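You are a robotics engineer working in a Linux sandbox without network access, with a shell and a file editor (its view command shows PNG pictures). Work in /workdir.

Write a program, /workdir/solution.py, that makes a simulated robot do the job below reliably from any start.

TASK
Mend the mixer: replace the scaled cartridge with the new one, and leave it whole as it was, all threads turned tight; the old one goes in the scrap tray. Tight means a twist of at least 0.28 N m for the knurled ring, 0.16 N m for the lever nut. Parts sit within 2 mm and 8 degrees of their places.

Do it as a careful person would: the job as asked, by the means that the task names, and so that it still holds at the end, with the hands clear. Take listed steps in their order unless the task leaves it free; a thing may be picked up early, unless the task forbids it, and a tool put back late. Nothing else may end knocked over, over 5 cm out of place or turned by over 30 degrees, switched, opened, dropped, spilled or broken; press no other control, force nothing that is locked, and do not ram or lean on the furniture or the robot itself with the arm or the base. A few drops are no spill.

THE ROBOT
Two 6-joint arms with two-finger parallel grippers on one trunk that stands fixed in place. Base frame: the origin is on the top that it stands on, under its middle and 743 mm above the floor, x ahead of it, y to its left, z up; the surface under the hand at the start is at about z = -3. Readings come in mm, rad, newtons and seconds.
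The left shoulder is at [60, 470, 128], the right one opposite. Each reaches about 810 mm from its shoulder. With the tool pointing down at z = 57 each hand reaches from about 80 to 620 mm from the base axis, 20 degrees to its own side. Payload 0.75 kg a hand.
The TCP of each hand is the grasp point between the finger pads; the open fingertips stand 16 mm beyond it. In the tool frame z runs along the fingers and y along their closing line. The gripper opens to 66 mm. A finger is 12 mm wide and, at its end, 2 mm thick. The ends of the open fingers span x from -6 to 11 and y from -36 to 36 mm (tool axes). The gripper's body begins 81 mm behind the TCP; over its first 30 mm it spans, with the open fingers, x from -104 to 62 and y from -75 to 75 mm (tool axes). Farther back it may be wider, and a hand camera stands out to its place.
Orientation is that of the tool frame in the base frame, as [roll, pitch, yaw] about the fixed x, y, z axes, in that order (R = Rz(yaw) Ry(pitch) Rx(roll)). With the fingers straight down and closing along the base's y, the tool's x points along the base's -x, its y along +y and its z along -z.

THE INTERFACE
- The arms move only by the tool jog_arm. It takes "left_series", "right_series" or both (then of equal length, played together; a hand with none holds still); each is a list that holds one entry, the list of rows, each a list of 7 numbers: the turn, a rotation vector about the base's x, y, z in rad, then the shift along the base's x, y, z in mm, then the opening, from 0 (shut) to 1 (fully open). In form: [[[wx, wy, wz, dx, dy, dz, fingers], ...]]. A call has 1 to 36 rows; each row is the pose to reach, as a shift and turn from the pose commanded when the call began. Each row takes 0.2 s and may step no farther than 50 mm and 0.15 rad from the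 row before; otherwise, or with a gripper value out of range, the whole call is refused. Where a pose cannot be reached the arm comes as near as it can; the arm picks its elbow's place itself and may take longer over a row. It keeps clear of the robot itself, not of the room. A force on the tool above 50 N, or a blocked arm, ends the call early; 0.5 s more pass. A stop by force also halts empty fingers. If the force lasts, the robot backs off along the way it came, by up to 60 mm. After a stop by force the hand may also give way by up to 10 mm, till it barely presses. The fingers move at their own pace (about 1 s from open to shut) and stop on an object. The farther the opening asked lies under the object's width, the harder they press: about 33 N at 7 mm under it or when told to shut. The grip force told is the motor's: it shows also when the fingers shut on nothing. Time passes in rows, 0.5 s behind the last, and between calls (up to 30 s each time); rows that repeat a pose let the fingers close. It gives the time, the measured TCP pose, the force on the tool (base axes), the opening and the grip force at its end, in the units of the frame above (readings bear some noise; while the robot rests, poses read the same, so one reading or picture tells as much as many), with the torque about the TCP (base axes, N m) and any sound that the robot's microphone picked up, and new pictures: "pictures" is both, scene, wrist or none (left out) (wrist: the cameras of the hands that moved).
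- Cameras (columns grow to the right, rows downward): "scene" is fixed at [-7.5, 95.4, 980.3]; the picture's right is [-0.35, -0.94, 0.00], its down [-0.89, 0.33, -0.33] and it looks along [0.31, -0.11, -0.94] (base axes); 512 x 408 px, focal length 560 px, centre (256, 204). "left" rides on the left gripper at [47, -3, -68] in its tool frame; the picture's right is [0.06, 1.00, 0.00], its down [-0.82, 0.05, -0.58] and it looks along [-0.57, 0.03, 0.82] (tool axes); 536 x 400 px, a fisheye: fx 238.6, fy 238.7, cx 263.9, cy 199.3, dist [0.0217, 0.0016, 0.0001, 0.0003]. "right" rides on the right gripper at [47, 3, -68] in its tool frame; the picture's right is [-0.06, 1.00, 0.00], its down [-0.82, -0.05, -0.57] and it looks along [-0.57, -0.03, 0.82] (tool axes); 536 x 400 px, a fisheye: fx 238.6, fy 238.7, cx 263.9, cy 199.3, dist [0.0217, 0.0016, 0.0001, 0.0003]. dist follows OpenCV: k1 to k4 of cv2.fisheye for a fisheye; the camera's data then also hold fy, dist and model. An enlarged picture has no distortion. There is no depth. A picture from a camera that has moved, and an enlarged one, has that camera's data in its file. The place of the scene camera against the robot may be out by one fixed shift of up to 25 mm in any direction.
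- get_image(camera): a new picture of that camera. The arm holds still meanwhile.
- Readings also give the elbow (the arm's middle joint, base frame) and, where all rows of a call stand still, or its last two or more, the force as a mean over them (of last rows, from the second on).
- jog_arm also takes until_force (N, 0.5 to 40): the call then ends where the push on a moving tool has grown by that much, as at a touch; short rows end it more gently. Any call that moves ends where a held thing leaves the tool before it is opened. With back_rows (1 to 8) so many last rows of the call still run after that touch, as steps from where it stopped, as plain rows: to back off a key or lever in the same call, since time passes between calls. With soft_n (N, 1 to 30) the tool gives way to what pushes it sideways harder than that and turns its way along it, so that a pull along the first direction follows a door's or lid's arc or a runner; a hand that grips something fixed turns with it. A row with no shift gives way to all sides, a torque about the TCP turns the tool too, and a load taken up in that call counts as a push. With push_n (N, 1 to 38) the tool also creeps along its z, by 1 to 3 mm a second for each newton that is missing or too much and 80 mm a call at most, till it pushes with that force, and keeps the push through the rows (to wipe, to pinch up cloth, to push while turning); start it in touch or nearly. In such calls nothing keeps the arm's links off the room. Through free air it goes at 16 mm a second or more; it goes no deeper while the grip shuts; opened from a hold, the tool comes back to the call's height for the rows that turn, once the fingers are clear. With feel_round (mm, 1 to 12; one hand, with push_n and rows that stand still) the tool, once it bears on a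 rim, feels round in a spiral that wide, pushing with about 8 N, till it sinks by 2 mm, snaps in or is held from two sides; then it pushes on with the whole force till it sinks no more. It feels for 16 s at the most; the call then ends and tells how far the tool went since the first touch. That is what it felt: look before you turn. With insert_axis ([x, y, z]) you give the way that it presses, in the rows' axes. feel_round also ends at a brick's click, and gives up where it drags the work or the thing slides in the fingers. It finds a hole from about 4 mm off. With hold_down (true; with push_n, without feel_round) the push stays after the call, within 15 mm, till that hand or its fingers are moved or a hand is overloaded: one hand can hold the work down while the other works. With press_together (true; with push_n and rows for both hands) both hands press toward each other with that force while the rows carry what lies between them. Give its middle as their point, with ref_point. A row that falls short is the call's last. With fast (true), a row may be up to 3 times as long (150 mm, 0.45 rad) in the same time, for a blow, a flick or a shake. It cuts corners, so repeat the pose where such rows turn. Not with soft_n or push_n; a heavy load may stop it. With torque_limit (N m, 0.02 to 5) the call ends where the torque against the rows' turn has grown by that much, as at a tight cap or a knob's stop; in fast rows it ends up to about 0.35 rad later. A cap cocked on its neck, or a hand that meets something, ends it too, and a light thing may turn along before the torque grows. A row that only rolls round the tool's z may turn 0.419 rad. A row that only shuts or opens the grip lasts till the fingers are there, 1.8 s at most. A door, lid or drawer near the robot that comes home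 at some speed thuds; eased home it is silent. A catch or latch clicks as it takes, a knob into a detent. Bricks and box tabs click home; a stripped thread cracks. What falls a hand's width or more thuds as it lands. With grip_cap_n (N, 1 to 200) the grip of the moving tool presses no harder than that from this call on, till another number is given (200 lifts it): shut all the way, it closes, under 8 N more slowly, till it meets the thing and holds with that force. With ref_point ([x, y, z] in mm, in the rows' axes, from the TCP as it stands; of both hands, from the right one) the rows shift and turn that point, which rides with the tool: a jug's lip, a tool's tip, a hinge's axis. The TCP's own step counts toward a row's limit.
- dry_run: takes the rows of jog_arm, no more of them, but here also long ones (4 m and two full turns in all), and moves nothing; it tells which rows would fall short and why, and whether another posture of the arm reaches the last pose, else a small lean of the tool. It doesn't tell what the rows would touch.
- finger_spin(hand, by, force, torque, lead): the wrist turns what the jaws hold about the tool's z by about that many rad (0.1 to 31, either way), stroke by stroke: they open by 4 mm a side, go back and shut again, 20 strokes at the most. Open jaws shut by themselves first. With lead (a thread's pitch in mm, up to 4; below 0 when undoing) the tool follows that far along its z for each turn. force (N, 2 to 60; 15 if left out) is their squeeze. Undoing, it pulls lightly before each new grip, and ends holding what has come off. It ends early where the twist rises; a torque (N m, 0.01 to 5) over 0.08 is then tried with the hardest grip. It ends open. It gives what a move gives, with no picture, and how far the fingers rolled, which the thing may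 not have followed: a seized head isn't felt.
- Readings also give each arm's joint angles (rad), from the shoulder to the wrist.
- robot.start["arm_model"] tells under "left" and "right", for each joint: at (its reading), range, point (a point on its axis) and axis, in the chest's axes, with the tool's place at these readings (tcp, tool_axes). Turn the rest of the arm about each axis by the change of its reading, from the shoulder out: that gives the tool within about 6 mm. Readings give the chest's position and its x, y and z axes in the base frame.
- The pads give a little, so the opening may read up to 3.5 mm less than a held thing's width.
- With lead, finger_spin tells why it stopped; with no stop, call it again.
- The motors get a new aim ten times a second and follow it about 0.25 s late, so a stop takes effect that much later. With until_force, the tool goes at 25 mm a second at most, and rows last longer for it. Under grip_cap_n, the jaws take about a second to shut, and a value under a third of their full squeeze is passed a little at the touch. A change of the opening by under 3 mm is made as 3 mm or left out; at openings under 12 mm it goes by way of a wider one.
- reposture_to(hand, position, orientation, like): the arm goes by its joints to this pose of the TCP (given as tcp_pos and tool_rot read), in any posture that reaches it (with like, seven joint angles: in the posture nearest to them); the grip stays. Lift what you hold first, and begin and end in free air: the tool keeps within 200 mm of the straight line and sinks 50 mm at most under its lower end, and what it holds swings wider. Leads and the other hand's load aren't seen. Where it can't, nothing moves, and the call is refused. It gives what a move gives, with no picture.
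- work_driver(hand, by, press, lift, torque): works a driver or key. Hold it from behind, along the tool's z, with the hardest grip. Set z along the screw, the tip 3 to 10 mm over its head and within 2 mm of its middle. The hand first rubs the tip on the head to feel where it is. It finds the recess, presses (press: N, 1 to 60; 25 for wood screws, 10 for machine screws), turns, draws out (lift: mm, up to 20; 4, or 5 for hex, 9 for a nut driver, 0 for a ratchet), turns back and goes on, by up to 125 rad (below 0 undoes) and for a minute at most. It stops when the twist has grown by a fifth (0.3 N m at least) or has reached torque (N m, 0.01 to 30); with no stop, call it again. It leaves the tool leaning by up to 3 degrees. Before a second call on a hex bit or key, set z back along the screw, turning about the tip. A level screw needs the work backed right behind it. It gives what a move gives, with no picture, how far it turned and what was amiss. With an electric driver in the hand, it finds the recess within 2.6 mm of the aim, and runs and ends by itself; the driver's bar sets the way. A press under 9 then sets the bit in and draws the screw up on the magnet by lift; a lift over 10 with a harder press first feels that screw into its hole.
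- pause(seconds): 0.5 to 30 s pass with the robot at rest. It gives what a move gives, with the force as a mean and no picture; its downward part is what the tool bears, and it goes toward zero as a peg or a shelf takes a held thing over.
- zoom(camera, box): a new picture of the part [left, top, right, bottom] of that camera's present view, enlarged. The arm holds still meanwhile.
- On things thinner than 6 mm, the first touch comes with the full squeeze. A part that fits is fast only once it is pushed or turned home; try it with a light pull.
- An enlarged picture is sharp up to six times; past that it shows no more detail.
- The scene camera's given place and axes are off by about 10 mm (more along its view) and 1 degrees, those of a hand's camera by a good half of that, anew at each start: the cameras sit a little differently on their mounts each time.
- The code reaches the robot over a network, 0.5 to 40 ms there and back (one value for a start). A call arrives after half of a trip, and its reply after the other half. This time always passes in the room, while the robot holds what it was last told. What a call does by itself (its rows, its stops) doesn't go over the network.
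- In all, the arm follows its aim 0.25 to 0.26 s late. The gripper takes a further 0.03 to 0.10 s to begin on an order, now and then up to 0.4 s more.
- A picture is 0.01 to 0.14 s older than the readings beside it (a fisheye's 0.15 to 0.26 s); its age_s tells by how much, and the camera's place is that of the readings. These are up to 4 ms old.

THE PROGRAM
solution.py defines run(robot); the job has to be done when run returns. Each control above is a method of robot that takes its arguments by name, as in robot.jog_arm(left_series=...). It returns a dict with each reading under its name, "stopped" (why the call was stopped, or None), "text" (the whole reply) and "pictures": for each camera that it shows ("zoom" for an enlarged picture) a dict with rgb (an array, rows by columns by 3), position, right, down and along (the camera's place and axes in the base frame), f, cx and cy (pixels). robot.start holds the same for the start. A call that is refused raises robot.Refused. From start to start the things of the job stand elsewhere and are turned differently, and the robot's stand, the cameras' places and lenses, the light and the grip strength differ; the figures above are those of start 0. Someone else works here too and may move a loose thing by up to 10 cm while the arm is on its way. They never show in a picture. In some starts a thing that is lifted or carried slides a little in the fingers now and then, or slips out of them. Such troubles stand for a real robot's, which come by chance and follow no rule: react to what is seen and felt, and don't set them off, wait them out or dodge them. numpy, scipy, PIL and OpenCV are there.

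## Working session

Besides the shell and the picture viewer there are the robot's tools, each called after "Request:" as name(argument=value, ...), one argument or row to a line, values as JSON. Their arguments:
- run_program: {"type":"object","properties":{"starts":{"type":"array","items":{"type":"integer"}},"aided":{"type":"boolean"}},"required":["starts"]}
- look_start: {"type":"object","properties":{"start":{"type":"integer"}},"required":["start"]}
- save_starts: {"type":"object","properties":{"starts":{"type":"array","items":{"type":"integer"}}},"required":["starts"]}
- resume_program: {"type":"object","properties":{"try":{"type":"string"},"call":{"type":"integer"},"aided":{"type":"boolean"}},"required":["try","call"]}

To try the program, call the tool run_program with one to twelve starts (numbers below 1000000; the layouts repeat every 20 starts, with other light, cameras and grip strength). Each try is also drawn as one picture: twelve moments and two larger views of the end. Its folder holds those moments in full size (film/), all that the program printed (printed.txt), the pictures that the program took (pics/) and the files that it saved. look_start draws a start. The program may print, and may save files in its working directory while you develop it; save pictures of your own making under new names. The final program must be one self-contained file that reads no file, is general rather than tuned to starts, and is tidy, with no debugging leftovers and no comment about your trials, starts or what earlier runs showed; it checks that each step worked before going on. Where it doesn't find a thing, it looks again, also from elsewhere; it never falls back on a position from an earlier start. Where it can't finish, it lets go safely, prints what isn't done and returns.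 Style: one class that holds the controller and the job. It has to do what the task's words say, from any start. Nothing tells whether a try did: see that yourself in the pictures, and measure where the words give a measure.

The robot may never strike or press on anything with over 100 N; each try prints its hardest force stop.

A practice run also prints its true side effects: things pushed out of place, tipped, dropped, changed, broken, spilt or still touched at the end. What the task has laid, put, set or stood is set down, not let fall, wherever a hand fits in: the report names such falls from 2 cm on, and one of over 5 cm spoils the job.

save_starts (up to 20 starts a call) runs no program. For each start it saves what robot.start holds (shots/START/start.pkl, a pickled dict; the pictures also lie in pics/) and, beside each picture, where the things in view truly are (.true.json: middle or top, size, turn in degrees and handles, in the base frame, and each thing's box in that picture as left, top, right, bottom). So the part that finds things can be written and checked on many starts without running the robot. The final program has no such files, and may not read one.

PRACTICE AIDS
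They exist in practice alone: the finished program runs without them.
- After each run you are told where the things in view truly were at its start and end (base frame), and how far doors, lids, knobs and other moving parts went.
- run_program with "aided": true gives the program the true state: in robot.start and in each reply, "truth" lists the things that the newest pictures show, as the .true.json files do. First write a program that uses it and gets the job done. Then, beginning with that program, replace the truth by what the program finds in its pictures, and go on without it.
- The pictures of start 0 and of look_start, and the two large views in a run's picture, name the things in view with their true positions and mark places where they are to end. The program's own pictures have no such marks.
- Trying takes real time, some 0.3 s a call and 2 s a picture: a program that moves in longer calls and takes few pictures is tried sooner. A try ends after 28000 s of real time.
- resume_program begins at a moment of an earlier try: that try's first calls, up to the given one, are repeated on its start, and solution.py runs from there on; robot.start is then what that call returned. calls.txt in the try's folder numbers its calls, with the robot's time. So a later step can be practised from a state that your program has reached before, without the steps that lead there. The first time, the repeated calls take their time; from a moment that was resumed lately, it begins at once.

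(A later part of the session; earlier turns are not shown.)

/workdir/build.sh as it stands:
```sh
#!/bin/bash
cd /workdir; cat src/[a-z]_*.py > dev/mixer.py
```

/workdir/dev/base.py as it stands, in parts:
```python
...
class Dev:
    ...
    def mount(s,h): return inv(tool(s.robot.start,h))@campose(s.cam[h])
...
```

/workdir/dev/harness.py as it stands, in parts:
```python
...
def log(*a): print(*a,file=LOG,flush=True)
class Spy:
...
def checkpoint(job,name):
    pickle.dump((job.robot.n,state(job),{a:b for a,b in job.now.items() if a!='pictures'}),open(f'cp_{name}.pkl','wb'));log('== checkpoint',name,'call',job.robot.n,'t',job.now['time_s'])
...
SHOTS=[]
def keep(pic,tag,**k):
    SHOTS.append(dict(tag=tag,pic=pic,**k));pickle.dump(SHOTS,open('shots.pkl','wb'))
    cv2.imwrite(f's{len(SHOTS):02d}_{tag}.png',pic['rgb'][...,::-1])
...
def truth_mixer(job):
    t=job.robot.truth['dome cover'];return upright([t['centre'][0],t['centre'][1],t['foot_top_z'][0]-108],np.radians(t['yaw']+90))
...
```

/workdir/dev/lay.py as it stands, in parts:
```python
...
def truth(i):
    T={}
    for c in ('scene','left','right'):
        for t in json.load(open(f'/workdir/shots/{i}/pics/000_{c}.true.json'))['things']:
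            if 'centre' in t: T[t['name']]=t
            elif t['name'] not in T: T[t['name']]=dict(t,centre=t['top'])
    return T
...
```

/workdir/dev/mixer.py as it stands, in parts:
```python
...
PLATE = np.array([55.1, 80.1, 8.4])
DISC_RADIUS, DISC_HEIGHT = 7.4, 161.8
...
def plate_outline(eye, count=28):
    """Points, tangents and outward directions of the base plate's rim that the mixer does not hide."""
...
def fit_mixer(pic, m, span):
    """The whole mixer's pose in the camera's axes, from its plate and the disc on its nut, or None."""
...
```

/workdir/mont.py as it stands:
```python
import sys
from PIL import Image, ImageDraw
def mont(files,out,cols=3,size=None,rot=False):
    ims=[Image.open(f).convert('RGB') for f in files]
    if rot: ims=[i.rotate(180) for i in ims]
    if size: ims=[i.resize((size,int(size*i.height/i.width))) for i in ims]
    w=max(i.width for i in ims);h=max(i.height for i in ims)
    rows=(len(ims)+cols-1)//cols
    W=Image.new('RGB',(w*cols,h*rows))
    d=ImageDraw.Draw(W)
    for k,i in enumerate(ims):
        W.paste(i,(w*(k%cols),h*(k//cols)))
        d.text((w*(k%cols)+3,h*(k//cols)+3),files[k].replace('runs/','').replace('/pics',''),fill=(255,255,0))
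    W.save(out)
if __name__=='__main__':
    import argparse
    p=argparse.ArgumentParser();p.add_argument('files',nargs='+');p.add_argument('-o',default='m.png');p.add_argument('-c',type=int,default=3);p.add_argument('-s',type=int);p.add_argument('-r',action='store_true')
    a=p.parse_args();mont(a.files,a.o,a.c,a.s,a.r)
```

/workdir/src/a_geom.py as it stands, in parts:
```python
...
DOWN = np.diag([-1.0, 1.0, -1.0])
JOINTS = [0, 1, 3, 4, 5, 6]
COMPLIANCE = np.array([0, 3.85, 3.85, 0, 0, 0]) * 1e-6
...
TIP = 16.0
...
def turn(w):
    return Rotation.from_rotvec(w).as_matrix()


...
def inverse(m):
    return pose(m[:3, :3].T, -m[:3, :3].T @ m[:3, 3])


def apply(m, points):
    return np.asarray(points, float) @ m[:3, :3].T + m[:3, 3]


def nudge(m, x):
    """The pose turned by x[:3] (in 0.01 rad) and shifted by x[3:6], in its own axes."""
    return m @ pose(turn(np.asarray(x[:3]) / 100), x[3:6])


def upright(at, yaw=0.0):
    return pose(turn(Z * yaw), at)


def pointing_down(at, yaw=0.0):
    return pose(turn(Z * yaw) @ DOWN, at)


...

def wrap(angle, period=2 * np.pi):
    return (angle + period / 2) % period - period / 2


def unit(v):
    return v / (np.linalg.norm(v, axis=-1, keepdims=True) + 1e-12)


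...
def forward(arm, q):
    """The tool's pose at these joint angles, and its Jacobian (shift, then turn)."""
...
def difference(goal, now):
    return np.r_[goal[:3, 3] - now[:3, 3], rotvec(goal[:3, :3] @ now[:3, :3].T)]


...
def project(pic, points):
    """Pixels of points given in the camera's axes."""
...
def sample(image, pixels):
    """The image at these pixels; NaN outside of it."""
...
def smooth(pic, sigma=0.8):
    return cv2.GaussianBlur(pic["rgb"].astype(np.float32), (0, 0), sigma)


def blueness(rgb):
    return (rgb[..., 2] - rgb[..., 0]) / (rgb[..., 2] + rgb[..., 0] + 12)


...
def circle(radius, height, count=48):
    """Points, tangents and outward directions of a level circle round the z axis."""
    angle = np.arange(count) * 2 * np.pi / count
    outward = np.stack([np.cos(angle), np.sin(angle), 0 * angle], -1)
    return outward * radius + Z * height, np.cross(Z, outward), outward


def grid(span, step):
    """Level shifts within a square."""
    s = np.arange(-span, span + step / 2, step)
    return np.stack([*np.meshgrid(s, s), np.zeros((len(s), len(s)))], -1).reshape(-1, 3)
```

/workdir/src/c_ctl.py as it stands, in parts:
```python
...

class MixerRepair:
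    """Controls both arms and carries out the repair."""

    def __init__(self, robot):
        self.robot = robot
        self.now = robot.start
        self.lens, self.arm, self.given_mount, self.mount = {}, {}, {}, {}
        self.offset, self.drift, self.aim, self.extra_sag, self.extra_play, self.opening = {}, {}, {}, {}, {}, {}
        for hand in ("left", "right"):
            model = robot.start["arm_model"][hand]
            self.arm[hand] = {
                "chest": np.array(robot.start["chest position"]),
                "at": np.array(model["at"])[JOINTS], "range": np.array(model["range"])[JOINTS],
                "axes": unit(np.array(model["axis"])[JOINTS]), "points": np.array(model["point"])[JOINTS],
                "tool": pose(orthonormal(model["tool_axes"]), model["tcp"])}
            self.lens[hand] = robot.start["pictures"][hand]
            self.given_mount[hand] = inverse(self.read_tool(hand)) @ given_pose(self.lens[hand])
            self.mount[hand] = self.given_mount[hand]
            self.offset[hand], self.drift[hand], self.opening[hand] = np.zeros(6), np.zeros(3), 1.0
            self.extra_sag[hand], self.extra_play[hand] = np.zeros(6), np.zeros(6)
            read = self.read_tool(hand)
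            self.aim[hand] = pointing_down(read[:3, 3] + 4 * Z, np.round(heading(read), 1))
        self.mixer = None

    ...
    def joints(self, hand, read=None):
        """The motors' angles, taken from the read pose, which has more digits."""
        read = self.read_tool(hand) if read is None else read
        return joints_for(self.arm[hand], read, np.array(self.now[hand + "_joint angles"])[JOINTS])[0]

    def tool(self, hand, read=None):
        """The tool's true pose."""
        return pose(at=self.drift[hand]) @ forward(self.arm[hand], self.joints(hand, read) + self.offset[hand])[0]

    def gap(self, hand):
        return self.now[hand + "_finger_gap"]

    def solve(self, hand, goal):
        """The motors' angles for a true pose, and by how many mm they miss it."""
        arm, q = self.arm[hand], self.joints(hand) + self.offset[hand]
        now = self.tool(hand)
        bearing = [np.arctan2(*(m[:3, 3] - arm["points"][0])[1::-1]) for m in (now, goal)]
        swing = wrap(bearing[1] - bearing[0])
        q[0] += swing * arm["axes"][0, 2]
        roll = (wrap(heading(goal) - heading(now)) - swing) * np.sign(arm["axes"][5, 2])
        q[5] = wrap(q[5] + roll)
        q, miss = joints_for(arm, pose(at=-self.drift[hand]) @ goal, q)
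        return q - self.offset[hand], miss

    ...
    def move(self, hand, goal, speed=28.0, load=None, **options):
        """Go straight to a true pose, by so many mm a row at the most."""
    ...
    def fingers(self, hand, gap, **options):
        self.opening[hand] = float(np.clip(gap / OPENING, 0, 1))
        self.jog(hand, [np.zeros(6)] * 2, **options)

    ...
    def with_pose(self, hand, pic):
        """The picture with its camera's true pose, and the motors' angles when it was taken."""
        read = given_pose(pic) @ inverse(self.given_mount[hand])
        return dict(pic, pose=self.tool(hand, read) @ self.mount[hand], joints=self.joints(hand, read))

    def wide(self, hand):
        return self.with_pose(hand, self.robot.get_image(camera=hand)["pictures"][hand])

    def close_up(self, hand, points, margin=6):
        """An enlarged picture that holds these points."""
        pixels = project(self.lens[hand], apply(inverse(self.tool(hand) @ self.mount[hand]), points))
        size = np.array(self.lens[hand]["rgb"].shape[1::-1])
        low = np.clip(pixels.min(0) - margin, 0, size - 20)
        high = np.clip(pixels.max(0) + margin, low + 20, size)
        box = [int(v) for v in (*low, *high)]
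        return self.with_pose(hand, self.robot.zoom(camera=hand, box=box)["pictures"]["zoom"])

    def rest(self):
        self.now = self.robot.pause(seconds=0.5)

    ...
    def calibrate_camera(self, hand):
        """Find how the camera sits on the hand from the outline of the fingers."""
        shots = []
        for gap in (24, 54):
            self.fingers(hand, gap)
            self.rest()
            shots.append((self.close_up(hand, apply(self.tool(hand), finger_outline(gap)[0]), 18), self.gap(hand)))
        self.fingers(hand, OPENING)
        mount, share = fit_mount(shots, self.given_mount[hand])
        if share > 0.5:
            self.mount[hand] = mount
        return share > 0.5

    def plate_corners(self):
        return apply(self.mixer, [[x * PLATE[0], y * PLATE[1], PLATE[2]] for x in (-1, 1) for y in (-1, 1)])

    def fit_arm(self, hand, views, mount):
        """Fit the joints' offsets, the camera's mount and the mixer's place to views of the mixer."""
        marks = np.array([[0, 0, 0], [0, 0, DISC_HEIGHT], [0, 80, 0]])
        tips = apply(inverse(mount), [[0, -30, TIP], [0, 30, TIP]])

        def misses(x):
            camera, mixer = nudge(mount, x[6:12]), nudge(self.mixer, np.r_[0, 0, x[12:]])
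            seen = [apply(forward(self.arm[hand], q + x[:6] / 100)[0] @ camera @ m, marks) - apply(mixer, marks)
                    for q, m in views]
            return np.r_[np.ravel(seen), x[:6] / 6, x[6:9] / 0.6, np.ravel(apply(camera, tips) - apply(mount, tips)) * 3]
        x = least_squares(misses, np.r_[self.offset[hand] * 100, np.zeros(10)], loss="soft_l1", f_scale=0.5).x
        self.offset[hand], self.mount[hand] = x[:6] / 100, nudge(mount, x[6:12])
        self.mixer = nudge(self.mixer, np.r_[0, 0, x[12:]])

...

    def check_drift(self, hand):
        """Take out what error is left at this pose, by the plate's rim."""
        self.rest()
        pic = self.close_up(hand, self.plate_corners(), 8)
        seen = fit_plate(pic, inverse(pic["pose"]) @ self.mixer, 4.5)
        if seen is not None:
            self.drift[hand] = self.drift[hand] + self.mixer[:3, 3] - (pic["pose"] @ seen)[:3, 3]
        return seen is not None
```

View /workdir/m.png

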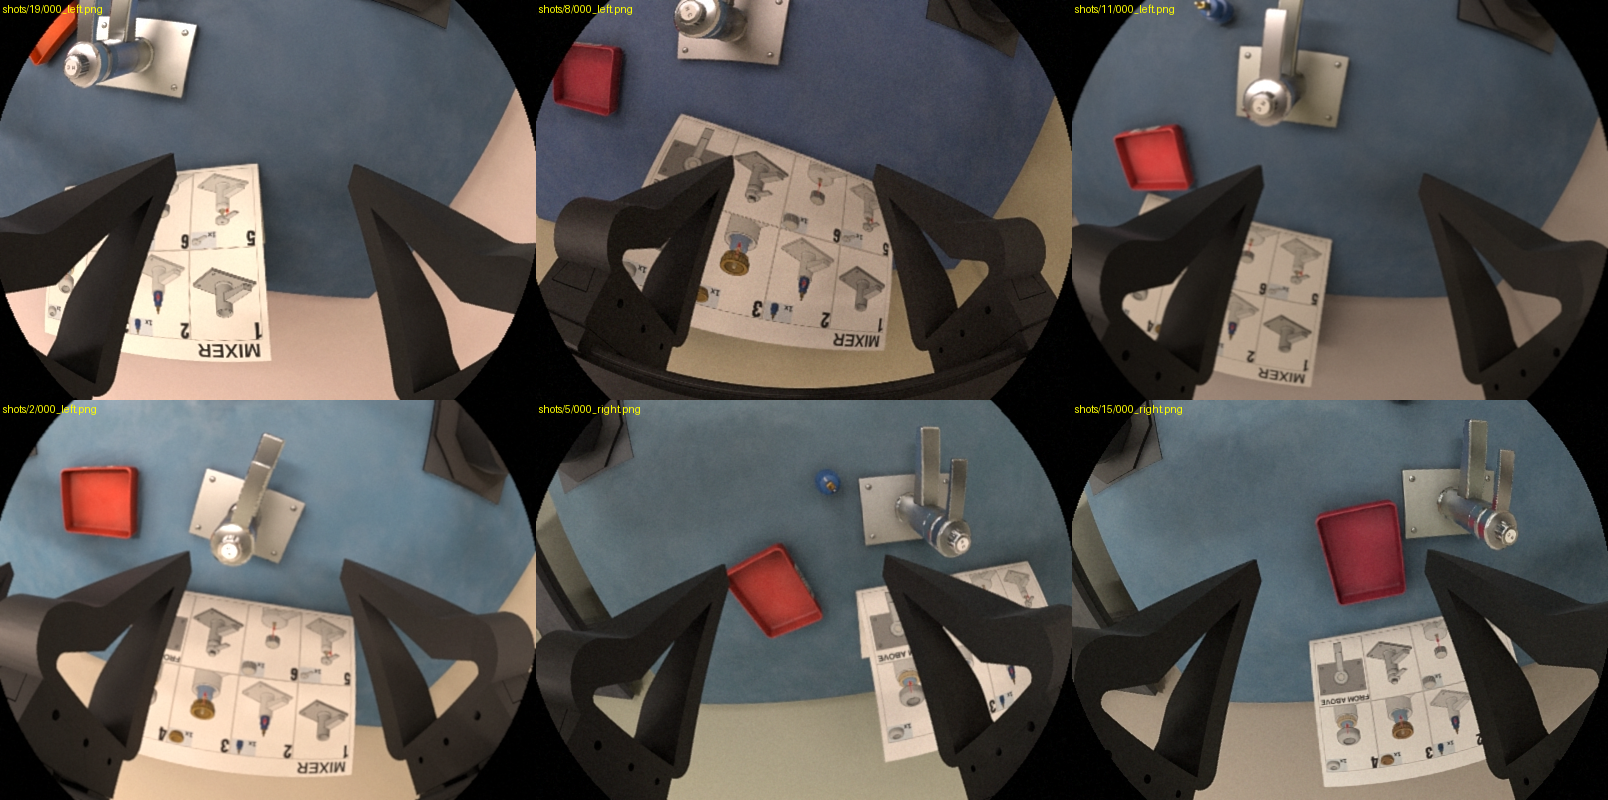

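```bash
cd /workdir && python - <<'EOF'
import re
s=open('src/c_ctl.py').read()
a=s.index("    def fit_arm(self");b=s.index("    def check_drift")
s=s[:a]+'''    def fit_arms(self, views, mounts):
        """Fit the joints' offsets, the cameras' mounts and the mixer's place to views of the mixer."""
        marks = np.array([[0, 0, 0], [0, 0, DISC_HEIGHT], [0, 80, 0]])
        tips = np.array([[0, -30, TIP], [0, 30, TIP]])
        hands = [hand for hand in HANDS if views[hand]]

        def misses(x):
            mixer, out = nudge(self.mixer, np.r_[0, 0, x[-4:]]), []
            for hand, (offset, shift) in zip(hands, x[:-4].reshape(-1, 2, 6)):
                camera = nudge(mounts[hand], shift)
                out += [offset / 6, shift[:3] / 0.6, (apply(camera @ inverse(mounts[hand]), tips) - tips) * 3]
                out += [(apply(forward(self.arm[hand], q + offset / 100)[0] @ camera @ m, marks) - apply(mixer, marks))
                        * (1 if hand == "left" else 0.4) for q, m in views[hand]]
            return np.concatenate(out, axis=None)
        x = np.concatenate([np.r_[self.offset[hand] * 100, np.zeros(6)] for hand in hands] + [np.zeros(4)])
        x = least_squares(misses, x, loss="soft_l1", f_scale=0.5, ftol=1e-4).x
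        for hand, (offset, shift) in zip(hands, x[:-4].reshape(-1, 2, 6)):
            self.offset[hand], self.mount[hand] = offset / 100, nudge(mounts[hand], shift)
        self.mixer = nudge(self.mixer, np.r_[0, 0, x[-4:]])

    def view_mixer(self, hand, span):
        """The motors' angles and the mixer's pose in the camera's axes, or None."""
        pic = self.close_up(hand, np.vstack([self.plate_corners(), apply(self.mixer, circle(14, DISC_HEIGHT)[0])]), span)
        seen = fit_mixer(pic, inverse(pic["pose"]) @ self.mixer, span)
        return None if seen is None else (pic["joints"], seen)

    def calibration_poses(self, hand):
        if hand == "left":
            return [self.mixer @ pointing_down(at, yaw) for *at, yaw in (
                (0, 0, 245, 0), (0, 0, 215, 0), (0, 0, 215, -1.6), (-10, 0, 215, -3.1), (-40, 20, 250, -2.6),
                (30, 60, 260, 0.5), (50, -20, 225, 0), (0, -45, 225, -0.5), (0, 0, 200, 0), (-10, 130, 200, -1.2))]
        shoulder, poses = self.shoulder(hand), []
        ahead = min(bearing(self.mixer[:3, 3] - shoulder), 1.2)
        for reach, swing, height, yaw in ((440, 0, 280, -0.7), (440, 0, 280, 0), (460, 0, 220, 0.7), (460, 0, 220, -0.9),
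                                          (470, -0.15, 250, -0.4), (360, 0, 220, 0), (400, 0.1, 250, -0.8)):
            at = shoulder + turn(Z * (ahead + swing)) @ X * reach + Z * height
            poses.append(pointing_down(at, bearing(self.mixer[:3, 3] - at) + yaw))
        return poses

    def calibrate_arms(self):
        """Look at the mixer from several poses, to learn how the arms' readings err."""
        views, mounts = {hand: [] for hand in HANDS}, dict(self.mount)
        for hand in HANDS:
            for k in range(len(self.calibration_poses(hand))):
                self.move(hand, self.calibration_poses(hand)[k])
                view = self.view_mixer(hand, 10 if len(views[hand]) > 2 else 30)
                if view is None:
                    view = self.first_view(hand)
                if view is not None:
                    views[hand].append(view)
                    self.fit_arms(views, mounts)
            self.move(hand, pointing_down(self.shoulder(hand) + HOME))
        return views

    def first_view(self, hand):
        """Like view_mixer, for a hand whose readings may still be far out."""
        known, self.mixer = self.mixer, spot_plate(self.wide(hand))
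        view = None if self.mixer is None else self.view_mixer(hand, 30)
        self.mixer = known
        return view

    def find_mixer(self):
        for x, y in ((200, 140), (300, 200), (200, 300), (150, 60)):
            self.move("left", pointing_down([x, y, 300]))
            self.mixer = spot_plate(self.wide("left"))
            if self.mixer is not None:
                return
        raise Unfinished("the mixer was not found")

'''+s[b:]
s=s.replace('''        return dict(pic, pose=self.tool(hand, read) @ self.mount[hand], joints=self.joints(hand, read))
''','''        tool = self.tool(hand, read)
        return dict(pic, pose=tool @ self.mount[hand], tool=tool, gap=self.gap(hand), joints=self.joints(hand, read))
''')
s=s.replace('''    def wide(self, hand):
''','''    def wide(self, hand):
        self.rest()
''').replace('''        """An enlarged picture that holds these points."""
''','''        """An enlarged picture that holds these points."""
        self.rest()
''').replace('''            self.rest()
            shots''','''            shots''').replace('''rim."""
        self.rest()
''','''rim."""
''').replace('for hand in ("left", "right"):','for hand in HANDS:')
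s=s.replace('''    def gap(self, hand):''','''    def shoulder(self, hand):
        """The point of the table that the arm swings about."""
        return self.arm[hand]["points"][0] * [1, 1, 0]

    def gap(self, hand):''')
s=s.replace('''        bearing = [np.arctan2(*(m[:3, 3] - arm["points"][0])[1::-1]) for m in (now, goal)]
        swing = wrap(bearing[1] - bearing[0])
''','''        swing = wrap(bearing(goal[:3, 3] - self.shoulder(hand)) - bearing(now[:3, 3] - self.shoulder(hand)))
''')
s=s.replace('''class MixerRepair:''','''class Unfinished(Exception):
    pass


class MixerRepair:''')
open('src/c_ctl.py','w').write(s)
s=open('src/a_geom.py').read()
s=s.replace('''def wrap(''','''def bearing(v):
    return np.arctan2(v[1], v[0])


def wrap(''').replace('''JOINTS =''','''HANDS = ("left", "right")
HOME = np.array([220.0, 0, 300])
JOINTS =''')
s+='''

def in_sight(pic, points):
    """Which points of the room lie well inside the lens's field and are not hidden by the fingers."""
    eye = apply(inverse(pic["tool"]), pic["pose"][:3, 3])
    rays = apply(inverse(pic["tool"]), points) - eye
    seen = (unit(apply(inverse(pic["pose"]), points))[..., 2] > 0.62) & (unit(rays)[..., 2] > 0.4)
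    for above in (0, 3, 6, 10, 15, 21, 28, 36, 45, 55):
        share = (TIP + 1 - above - eye[2]) / np.maximum(rays[..., 2], 1)
        x, y = eye[0] + rays[..., 0] * share, abs(eye[1] + rays[..., 1] * share) - pic["gap"] / 2
        seen &= ~((share < 1) & (x > -4 - 0.4 * above) & (x < 10 + 0.2 * above) & (y > -1.5) & (y < 4 + 0.8 * above))
    return seen


def top_view(pic, points):
    """The picture's colours at points of the room; NaN where they are not seen."""
    colours = sample(smooth(pic), project(pic, apply(inverse(pic["pose"]), points)))
    colours[~in_sight(pic, points)] = np.nan
    return colours


# ---------------------------------------------------------------- the table

CELL = 4.0
TABLE = np.stack(np.meshgrid(np.arange(-60, 640, CELL), np.arange(-480, 620, CELL), [0.0], indexing="ij"), -1)[:, :, 0]


def is_red(colours):
    return colours[..., 0] > 1.9 * colours[..., 1] + 4


def is_bare(colours):
    """Which cells of a top view have the colour of the table, which fills most of the robot's reach."""
    blue = blueness(colours)
    near = blue[(TABLE[..., 0] < 400) & (abs(TABLE[..., 1]) < 380) & ~np.isnan(blue)]
    return blue > np.percentile(near, 70) - 0.11 if len(near) else blue > 1


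def spot_rectangle(votes, half, height):
    """The pose of the rectangle that best holds the cells voting 1 and shuts out those voting -1, or None."""
    x, y, _ = np.moveaxis(grid(30 * CELL, CELL).reshape(61, 61, 3), -1, 0)
    best = 0.5, None
    for yaw in np.radians(np.arange(-90, 90, 3)):
        c, s = np.cos(yaw), np.sin(yaw)
        beyond = np.maximum(abs(c * x + s * y) - half[0], abs(c * y - s * x) - half[1]).T
        inside, around = beyond < 0, (beyond >= 0) & (beyond < 20)
        score = cv2.filter2D(votes.astype(np.float32), -1, inside / inside.sum() - around / around.sum(),
                             borderType=cv2.BORDER_CONSTANT) / 2
        if score.max() > best[0]:
            best = score.max(), upright(TABLE.reshape(-1, 3)[score.argmax()] + Z * height, yaw)
    return best[1]


def spot_plate(pic):
    colours = top_view(pic, TABLE + Z * PLATE[2])
    return spot_rectangle(np.where(is_bare(colours) | is_red(colours), -1, 1) * ~np.isnan(colours[..., 0]), PLATE, 0)
'''
open('src/a_geom.py','w').write(s)
EOF
./build.sh; cat > solution.py <<'EOF'
import sys; sys.path.insert(0,'/workdir/dev')
from harness import *
def run(robot):
    R=Spy(robot);job=MixerRepair(R);t0=time.time()
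    job.move('right',pointing_down(job.shoulder('right')+HOME))
    log(job.calibrate_camera('right'),job.calibrate_camera('left'))
    w=job.wide
    def wide(h):
        p=w(h);keep(p,'wide'+h);return p
    job.wide=wide
    job.find_mixer();T=truth_mixer(job);log('coarse',difference(job.mixer,T))
    vm=job.view_mixer
    def view(h,span):
        cu=job.close_up
        def c(*a):
            p=cu(*a);keep(p,'cal'+h,mixer=job.mixer,span=span);return p
        job.close_up=c;v=vm(h,span);del job.close_up
        if v is not None: SHOTS[-1]['seen']=v[1]
        log(h,span,None if v is None else difference(SHOTS[-1]['pic']['pose']@v[1],job.mixer)*[1,1,1,57,57,57]);return v
    job.view_mixer=view
    views=job.calibrate_arms();log('fine',difference(job.mixer,T)*[1,1,1,57,57,57],time.time()-t0)
    for h in HANDS:
        log(h,np.degrees(job.offset[h]),np.array([np.linalg.norm(apply(forward(job.arm[h],q+job.offset[h])[0]@job.mount[h]@m,Z*120)-apply(job.mixer,Z*120)) for q,m in views[h]]))
    checkpoint(job,'cal')
    for h,ps in(('left',((180,330,0),(330,300,0),(170,110,-.6))),('right',((330,-200,0),(170,-110,.6)))):
        for x,y,yaw in ps:
            job.move(h,pointing_down([x,y,300],yaw));job.wide(h)
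        c=np.array(R.truth['new cartridge']['centre'])*[1,1,0];d=c-job.shoulder(h)
        if np.linalg.norm(d)<(500 if h=='left' else 470) and c[0]>100:
            for z,yaw in((230,0),(230,-1 if h=='left' else 1),(190,0)):
                job.move(h,pointing_down(c+[20,0,z],yaw));keep(job.close_up(h,c+grid(130 if z>200 else 45,10),0),'new',truth=copy.deepcopy(R.truth),mixer=job.mixer)
            job.move(h,pointing_down(c+[20,0,240],0))
        job.move(h,pointing_down(job.shoulder(h)+HOME))
    pickle.dump(R.truth,open('truth.pkl','wb'))
EOF
```

```text
(no output)
```

Request:
run_program(
  starts=[19,8,11,10,15,0],
  aided=true,
)

```text
start 19: the program ran to its end; ended at 161 s after 109 calls; force stops 0; side effects: none; picture: runs/026_start19/film.png
truly, at the start (base frame, mm): new cartridge middle [161.0, 93.0, 39.0], turned -85.0 degrees; mixer lever middle [241.0, 110.0, 137.0], turned -103.0 degrees; dome cover middle [273.0, 102.0, 115.0], turned -103.0 degrees; lever nut middle [273.0, 102.0, 150.0], turned -103.0 degrees; scrap tray top [158.0, -83.0, 0.0], turned -150.0 degrees; scrap tray middle [158.0, -83.0, 11.0], turned -150.0 degrees; leaflet middle [578.0, 94.0, 129.0], turned -82.0 degrees
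truly, at the end (base frame, mm): new cartridge middle [161.0, 93.0, 39.0], turned -85.0 degrees; mixer lever middle [241.0, 110.0, 137.0], turned -103.0 degrees; dome cover middle [273.0, 102.0, 115.0], turned -103.0 degrees; lever nut middle [273.0, 102.0, 150.0], turned -103.0 degrees; scrap tray top [158.0, -83.0, 0.0], turned -150.0 degrees

start 8: the program ran to its end; ended at 159 s after 107 calls; force stops 0; side effects: none; picture: runs/026_start8/film.png
truly, at the start (base frame, mm): new cartridge middle [125.0, 25.0, 41.0], turned -89.0 degrees; mixer lever middle [191.0, 70.0, 138.0], turned -95.0 degrees; dome cover middle [223.0, 67.0, 116.0], turned -95.0 degrees; lever nut middle [223.0, 67.0, 152.0], turned 22.0 degrees; scrap tray top [274.0, -217.0, 2.0], turned -106.0 degrees; leaflet middle [520.0, 152.0, 130.0], turned -108.0 degrees; scrap tray middle [274.0, -217.0, 13.0], turned -106.0 degrees
truly, at the end (base frame, mm): new cartridge middle [125.0, 25.0, 41.0], turned -89.0 degrees; mixer lever middle [191.0, 70.0, 138.0], turned -95.0 degrees; dome cover middle [223.0, 67.0, 116.0], turned -95.0 degrees; lever nut middle [223.0, 67.0, 152.0], turned 22.0 degrees; scrap tray top [274.0, -217.0, 2.0], turned -106.0 degrees; scrap tray middle [274.0, -217.0, 13.0], turned -106.0 degrees

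start 11: the program ran to its end; ended at 156 s after 109 calls; force stops 0; side effects: none; picture: runs/026_start11/film.png
truly, at the start (base frame, mm): new cartridge middle [173.0, 14.0, 34.0], turned -91.0 degrees; mixer lever middle [264.0, 118.0, 130.0], turned -98.0 degrees; dome cover middle [297.0, 114.0, 110.0], turned -98.0 degrees; lever nut middle [297.0, 114.0, 146.0], turned -40.0 degrees; scrap tray top [405.0, -164.0, -5.0], turned -90.0 degrees; leaflet middle [637.0, -44.0, 124.0], turned -105.0 degrees
truly, at the end (base frame, mm): new cartridge middle [173.0, 14.0, 34.0], turned -91.0 degrees; mixer lever middle [264.0, 118.0, 130.0], turned -98.0 degrees; dome cover middle [297.0, 114.0, 110.0], turned -98.0 degrees; lever nut middle [297.0, 114.0, 146.0], turned -40.0 degrees; scrap tray top [405.0, -164.0, -5.0], turned -90.0 degrees; scrap tray middle [405.0, -164.0, 6.0], turned -90.0 degrees

start 10: the program ran to its end; ended at 145 s after 103 calls; force stops 0; side effects: none; picture: runs/026_start10/film.png
truly, at the start (base frame, mm): new cartridge middle [36.0, 125.0, 37.0], turned -148.0 degrees; mixer lever middle [190.0, 214.0, 134.0], turned -76.0 degrees; dome cover middle [222.0, 222.0, 112.0], turned -76.0 degrees; lever nut middle [222.0, 222.0, 148.0], turned -76.0 degrees; scrap tray top [148.0, -37.0, -2.0], turned 92.0 degrees; leaflet middle [527.0, 332.0, 126.0], turned -93.0 degrees
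truly, at the end (base frame, mm): new cartridge middle [36.0, 125.0, 37.0], turned -148.0 degrees; mixer lever middle [190.0, 214.0, 134.0], turned -76.0 degrees; dome cover middle [222.0, 222.0, 112.0], turned -76.0 degrees; lever nut middle [222.0, 222.0, 148.0], turned -76.0 degrees; scrap tray top [148.0, -37.0, -2.0], turned 92.0 degrees; leaflet middle [527.0, 332.0, 126.0], turned -93.0 degrees

start 15: the program ran to its end; ended at 158 s after 109 calls; force stops 0; side effects: none; picture: runs/026_start15/film.png
truly, at the start (base frame, mm): new cartridge middle [135.0, 14.0, 42.0], turned -41.0 degrees; mixer lever middle [277.0, 97.0, 137.0], turned -88.0 degrees; dome cover middle [309.0, 98.0, 117.0], turned -88.0 degrees; lever nut middle [309.0, 98.0, 153.0], turned -121.0 degrees; scrap tray top [388.0, -49.0, 2.0], turned 7.0 degrees; scrap tray middle [388.0, -49.0, 13.0], turned 7.0 degrees; leaflet middle [646.0, 49.0, 131.0], turned -83.0 degrees
truly, at the end (base frame, mm): new cartridge middle [135.0, 14.0, 42.0], turned -41.0 degrees; mixer lever middle [277.0, 97.0, 137.0], turned -88.0 degrees; dome cover middle [309.0, 98.0, 117.0], turned -88.0 degrees; lever nut middle [309.0, 98.0, 153.0], turned -121.0 degrees; scrap tray top [388.0, -49.0, 2.0], turned 7.0 degrees

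start 0: the program ran to its end; ended at 156 s after 107 calls; force stops 0; side effects: none; picture: runs/026_start0/film.png
truly, at the start (base frame, mm): new cartridge middle [203.0, -136.0, 41.0], turned -110.0 degrees; mixer lever middle [250.0, 59.0, 138.0], turned -93.0 degrees; dome cover middle [282.0, 57.0, 116.0], turned -93.0 degrees; lever nut middle [282.0, 57.0, 151.0], turned -93.0 degrees; scrap tray top [331.0, -168.0, 1.0], turned -111.0 degrees; scrap tray middle [331.0, -168.0, 12.0], turned -111.0 degrees; leaflet middle [606.0, 2.0, 130.0], turned -98.0 degrees
truly, at the end (base frame, mm): new cartridge middle [203.0, -136.0, 41.0], turned -110.0 degrees; mixer lever middle [250.0, 59.0, 138.0], turned -93.0 degrees; dome cover middle [282.0, 57.0, 116.0], turned -93.0 degrees; lever nut middle [282.0, 57.0, 151.0], turned -93.0 degrees; scrap tray top [331.0, -168.0, 1.0], turned -111.0 degrees; scrap tray middle [331.0, -168.0, 12.0], turned -111.0 degrees
```

```bash
cd /workdir && cat runs/026_start19/log.txt; for i in 8 11 10 15 0; do echo $i; grep -v "^left 10 \[\|^right 10 \[\|^left 30 \[\|^right 30 \[\|==" runs/026_start$i/log.txt; done; python mont.py runs/026_start{19,8,11,15,0}/s*new.png -c 6 -s 320
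```

```text
True True
coarse [-13.    -6.     4.     0.     0.     0.02]
left 30 [ 4.77  1.1  -0.28 -1.29  1.2  -0.84]
left 30 [ 0.01 -0.12 -0.2  -0.05  0.01 -0.04]
left 30 [ 0.35 -1.62  0.67 -0.56 -0.07  0.  ]
left 10 [-0.27 -0.55 -0.55 -0.04 -0.01 -0.05]
left 10 [ 0.7  -0.18  0.93 -0.1  -0.18  0.06]
left 10 [-0.7   0.38 -0.18 -0.13  0.3   0.08]
left 10 [ 0.23 -0.19 -0.44  0.17  0.28 -0.07]
left 10 [-0.19 -0.43 -0.14  0.19  0.04 -0.05]
left 10 [-0.19 -0.04 -0.53 -0.01  0.05 -0.09]
left 10 [-1.39 -3.06 -3.   -1.21  0.56  0.04]
right 30 [19.3   2.25  4.81  2.05 -3.66 -4.55]
right 30 [ 0.53  2.39  1.13  0.9  -0.34  0.04]
right 30 None
right 30 None
right 30 None
right 30 [-0.55  7.06 -6.03 -1.71  0.11 -0.02]
right 10 [ 2.09  6.96 -8.01  0.29  0.1   0.29]
right 10 None
right 30 None
fine [-0.51  1.17 -2.52  0.    0.    0.89] 117.40144491195679
left [ 0.52  0.67  0.24 -1.86 -0.1   0.96] [0.34 0.19 0.9  0.23 0.87 1.01 0.98 0.85 0.41 1.98]
right [-2.45 -1.08  2.1   3.57  0.49 -4.87] [4.84 5.85 3.37 7.7 ]
== checkpoint cal call 82 t 117.3
8
True True
coarse [-11.    -3.     2.     0.     0.    -0.02]
right 10 None
right 30 None
right 10 None
right 30 None
fine [ 4.04  0.93 -4.    0.    0.    0.77] 117.49766445159912
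left [-0.18  0.33  0.54 -1.39 -0.72  1.46] [0.46 0.55 1.21 0.36 0.97 0.82 0.75 0.95 0.6  1.72]
right [-0.    0.86  0.41 -2.33 -0.31  0.88] [2.23 2.82 3.86 4.46 4.25]
11
True True
coarse [-1.   -2.    9.    0.    0.    0.03]
right 30 None
right 30 None
right 30 None
right 30 None
right 10 None
fine [-0.24 -1.28 -2.52  0.    0.    0.38] 112.14638614654541
left [-0.42  0.59  0.11  0.52  0.24 -1.22] [0.35 0.15 1.21 0.36 1.09 1.01 0.66 0.67 0.6  0.79]
right [-0.19 -0.03  0.91  0.09  0.45 -1.84] [2.45 1.09 1.67 4.3 ]
10
True True
coarse [ 2.   14.    6.    0.    0.    0.02]
right 30 None
right 30 None
right 30 None
right 30 None
right 30 None
right 10 None
right 30 None
fine [ 7.52  0.05 -0.88  0.    0.    0.94] 117.4170548915863
left [-0.88  0.39 -0.16  0.93 -1.27 -1.17] [0.34 0.3  0.25 0.46 0.7  0.73 0.53 0.56 0.3  0.89]
right [-1.27 -1.1   1.51 -0.78 -0.4  -1.29] [6.64 1.28 2.24]
15
True True
coarse [ -9.   -22.     2.     0.     0.    -0.03]
right 30 None
right 30 None
right 30 None
right 30 None
right 10 None
fine [ 3.05  4.21 -2.18  0.    0.    1.54] 113.46947360038757
left [-1.01  0.64  0.29 -0.7   1.04  3.02] [0.3  0.23 1.08 0.45 1.23 0.6  0.92 0.74 0.49 0.78]
right [ 0.1  -0.09  0.17  0.46 -0.9   1.94] [3.2  1.7  3.23 6.2 ]
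0
True True
coarse [-14.    -9.     3.     0.     0.     0.05]
right 10 None
right 30 None
right 10 None
right 30 None
fine [-0.14  1.13 -3.26  0.    0.    0.69] 111.67365860939026
left [ 0.84  0.86 -0.2  -3.02  0.82 -2.43] [0.35 0.34 0.7  0.35 0.77 0.91 0.71 0.58 0.45 0.87]
right [ 0.67  0.42 -0.26 -1.6  -0.08 -4.51] [1.11 1.57 1.92 1.6  5.03]
```

View /workdir/m.png

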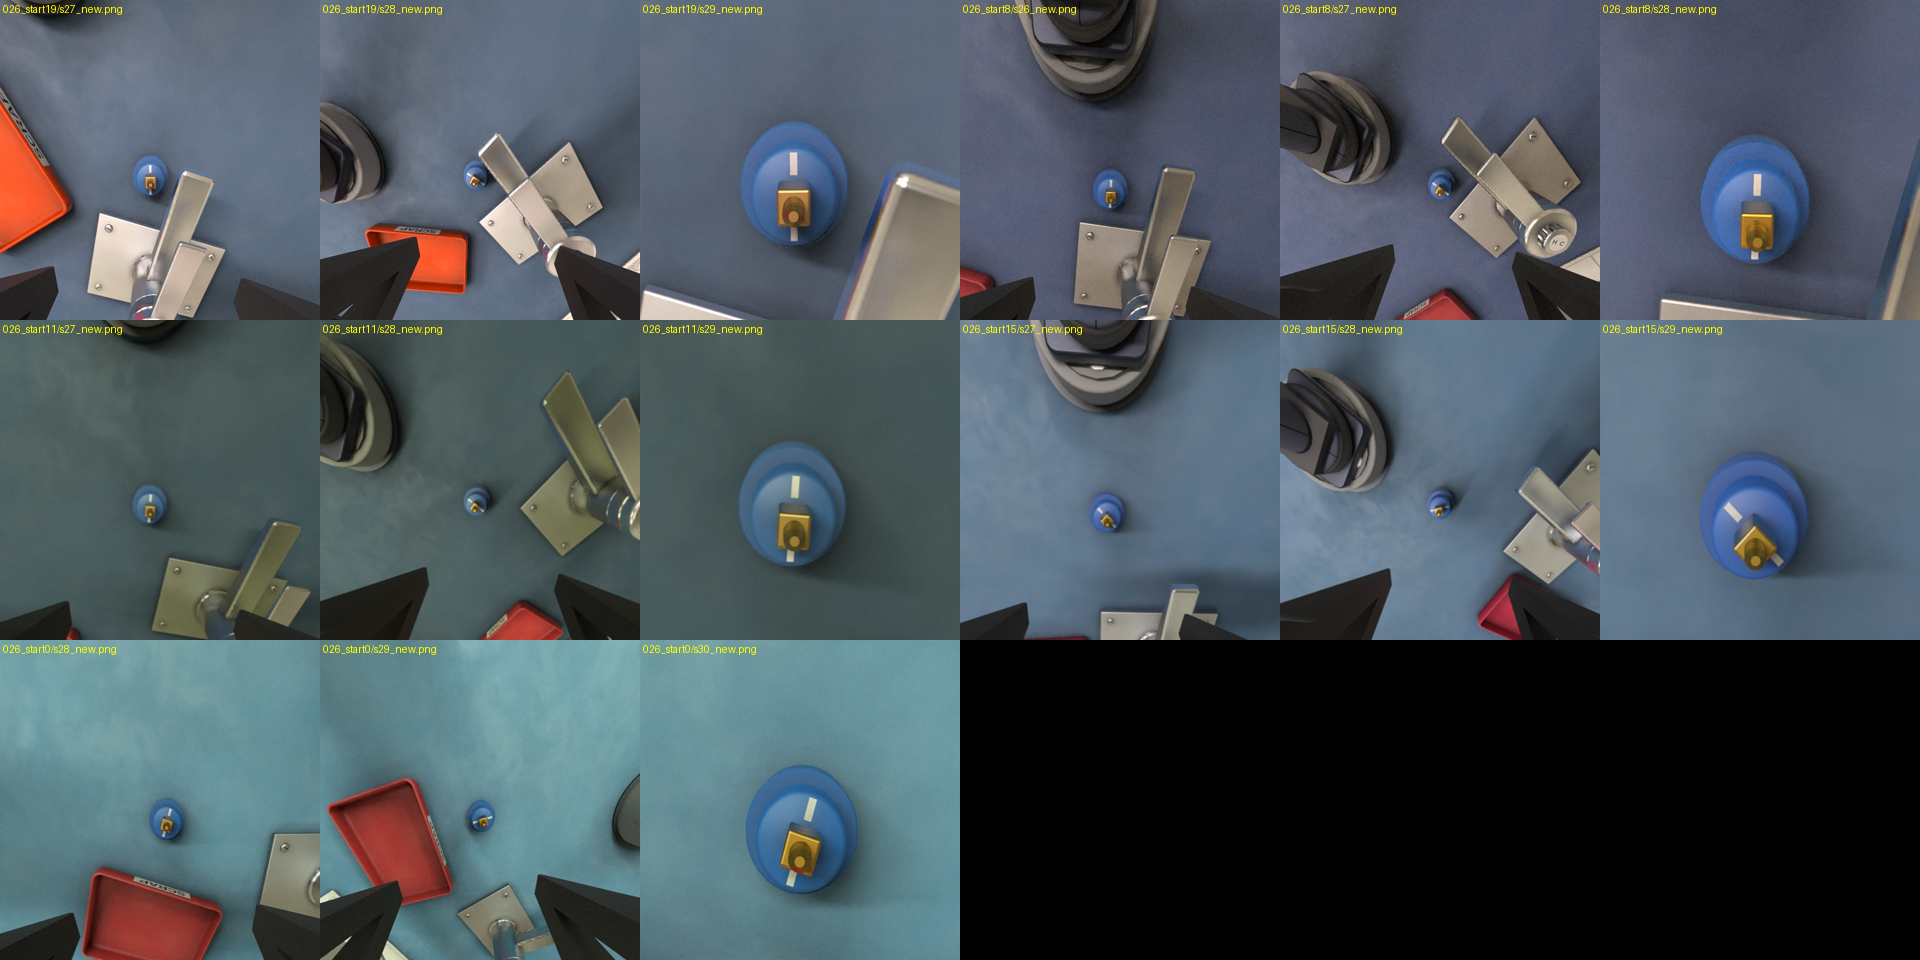

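```bash
cd /workdir && cat > dev/t11.py <<'EOF'
import sys;sys.path.insert(0,'/workdir/dev')
from mixer import *
import pickle,os
os.makedirs('/tmp/v',exist_ok=True);os.system('rm -f /tmp/v/*')
for st in (19,15):
  S=pickle.load(open(f'/workdir/runs/026_start{st}/shots.pkl','rb'))
  for k,s in enumerate(S):
    if s['tag']=='calright' or k==10:
        p=s['pic'];im=p['rgb'][...,::-1].copy()
        m=s.get('seen')
        if m is not None:
            P=np.vstack([plate_outline(inverse(m)[:3,3])[0],circle(DISC_RADIUS,DISC_HEIGHT,16)[0]])
            for u in project(p,apply(m,P)): cv2.circle(im,tuple(int(v) for v in u),1,(0,0,255),-1)
        cv2.imwrite(f'/tmp/v/{st}_{k:02d}.png',im)
EOF
python dev/t11.py; python mont.py /tmp/v/*.png -c 7 -s 270
```

```text
(no output)
```

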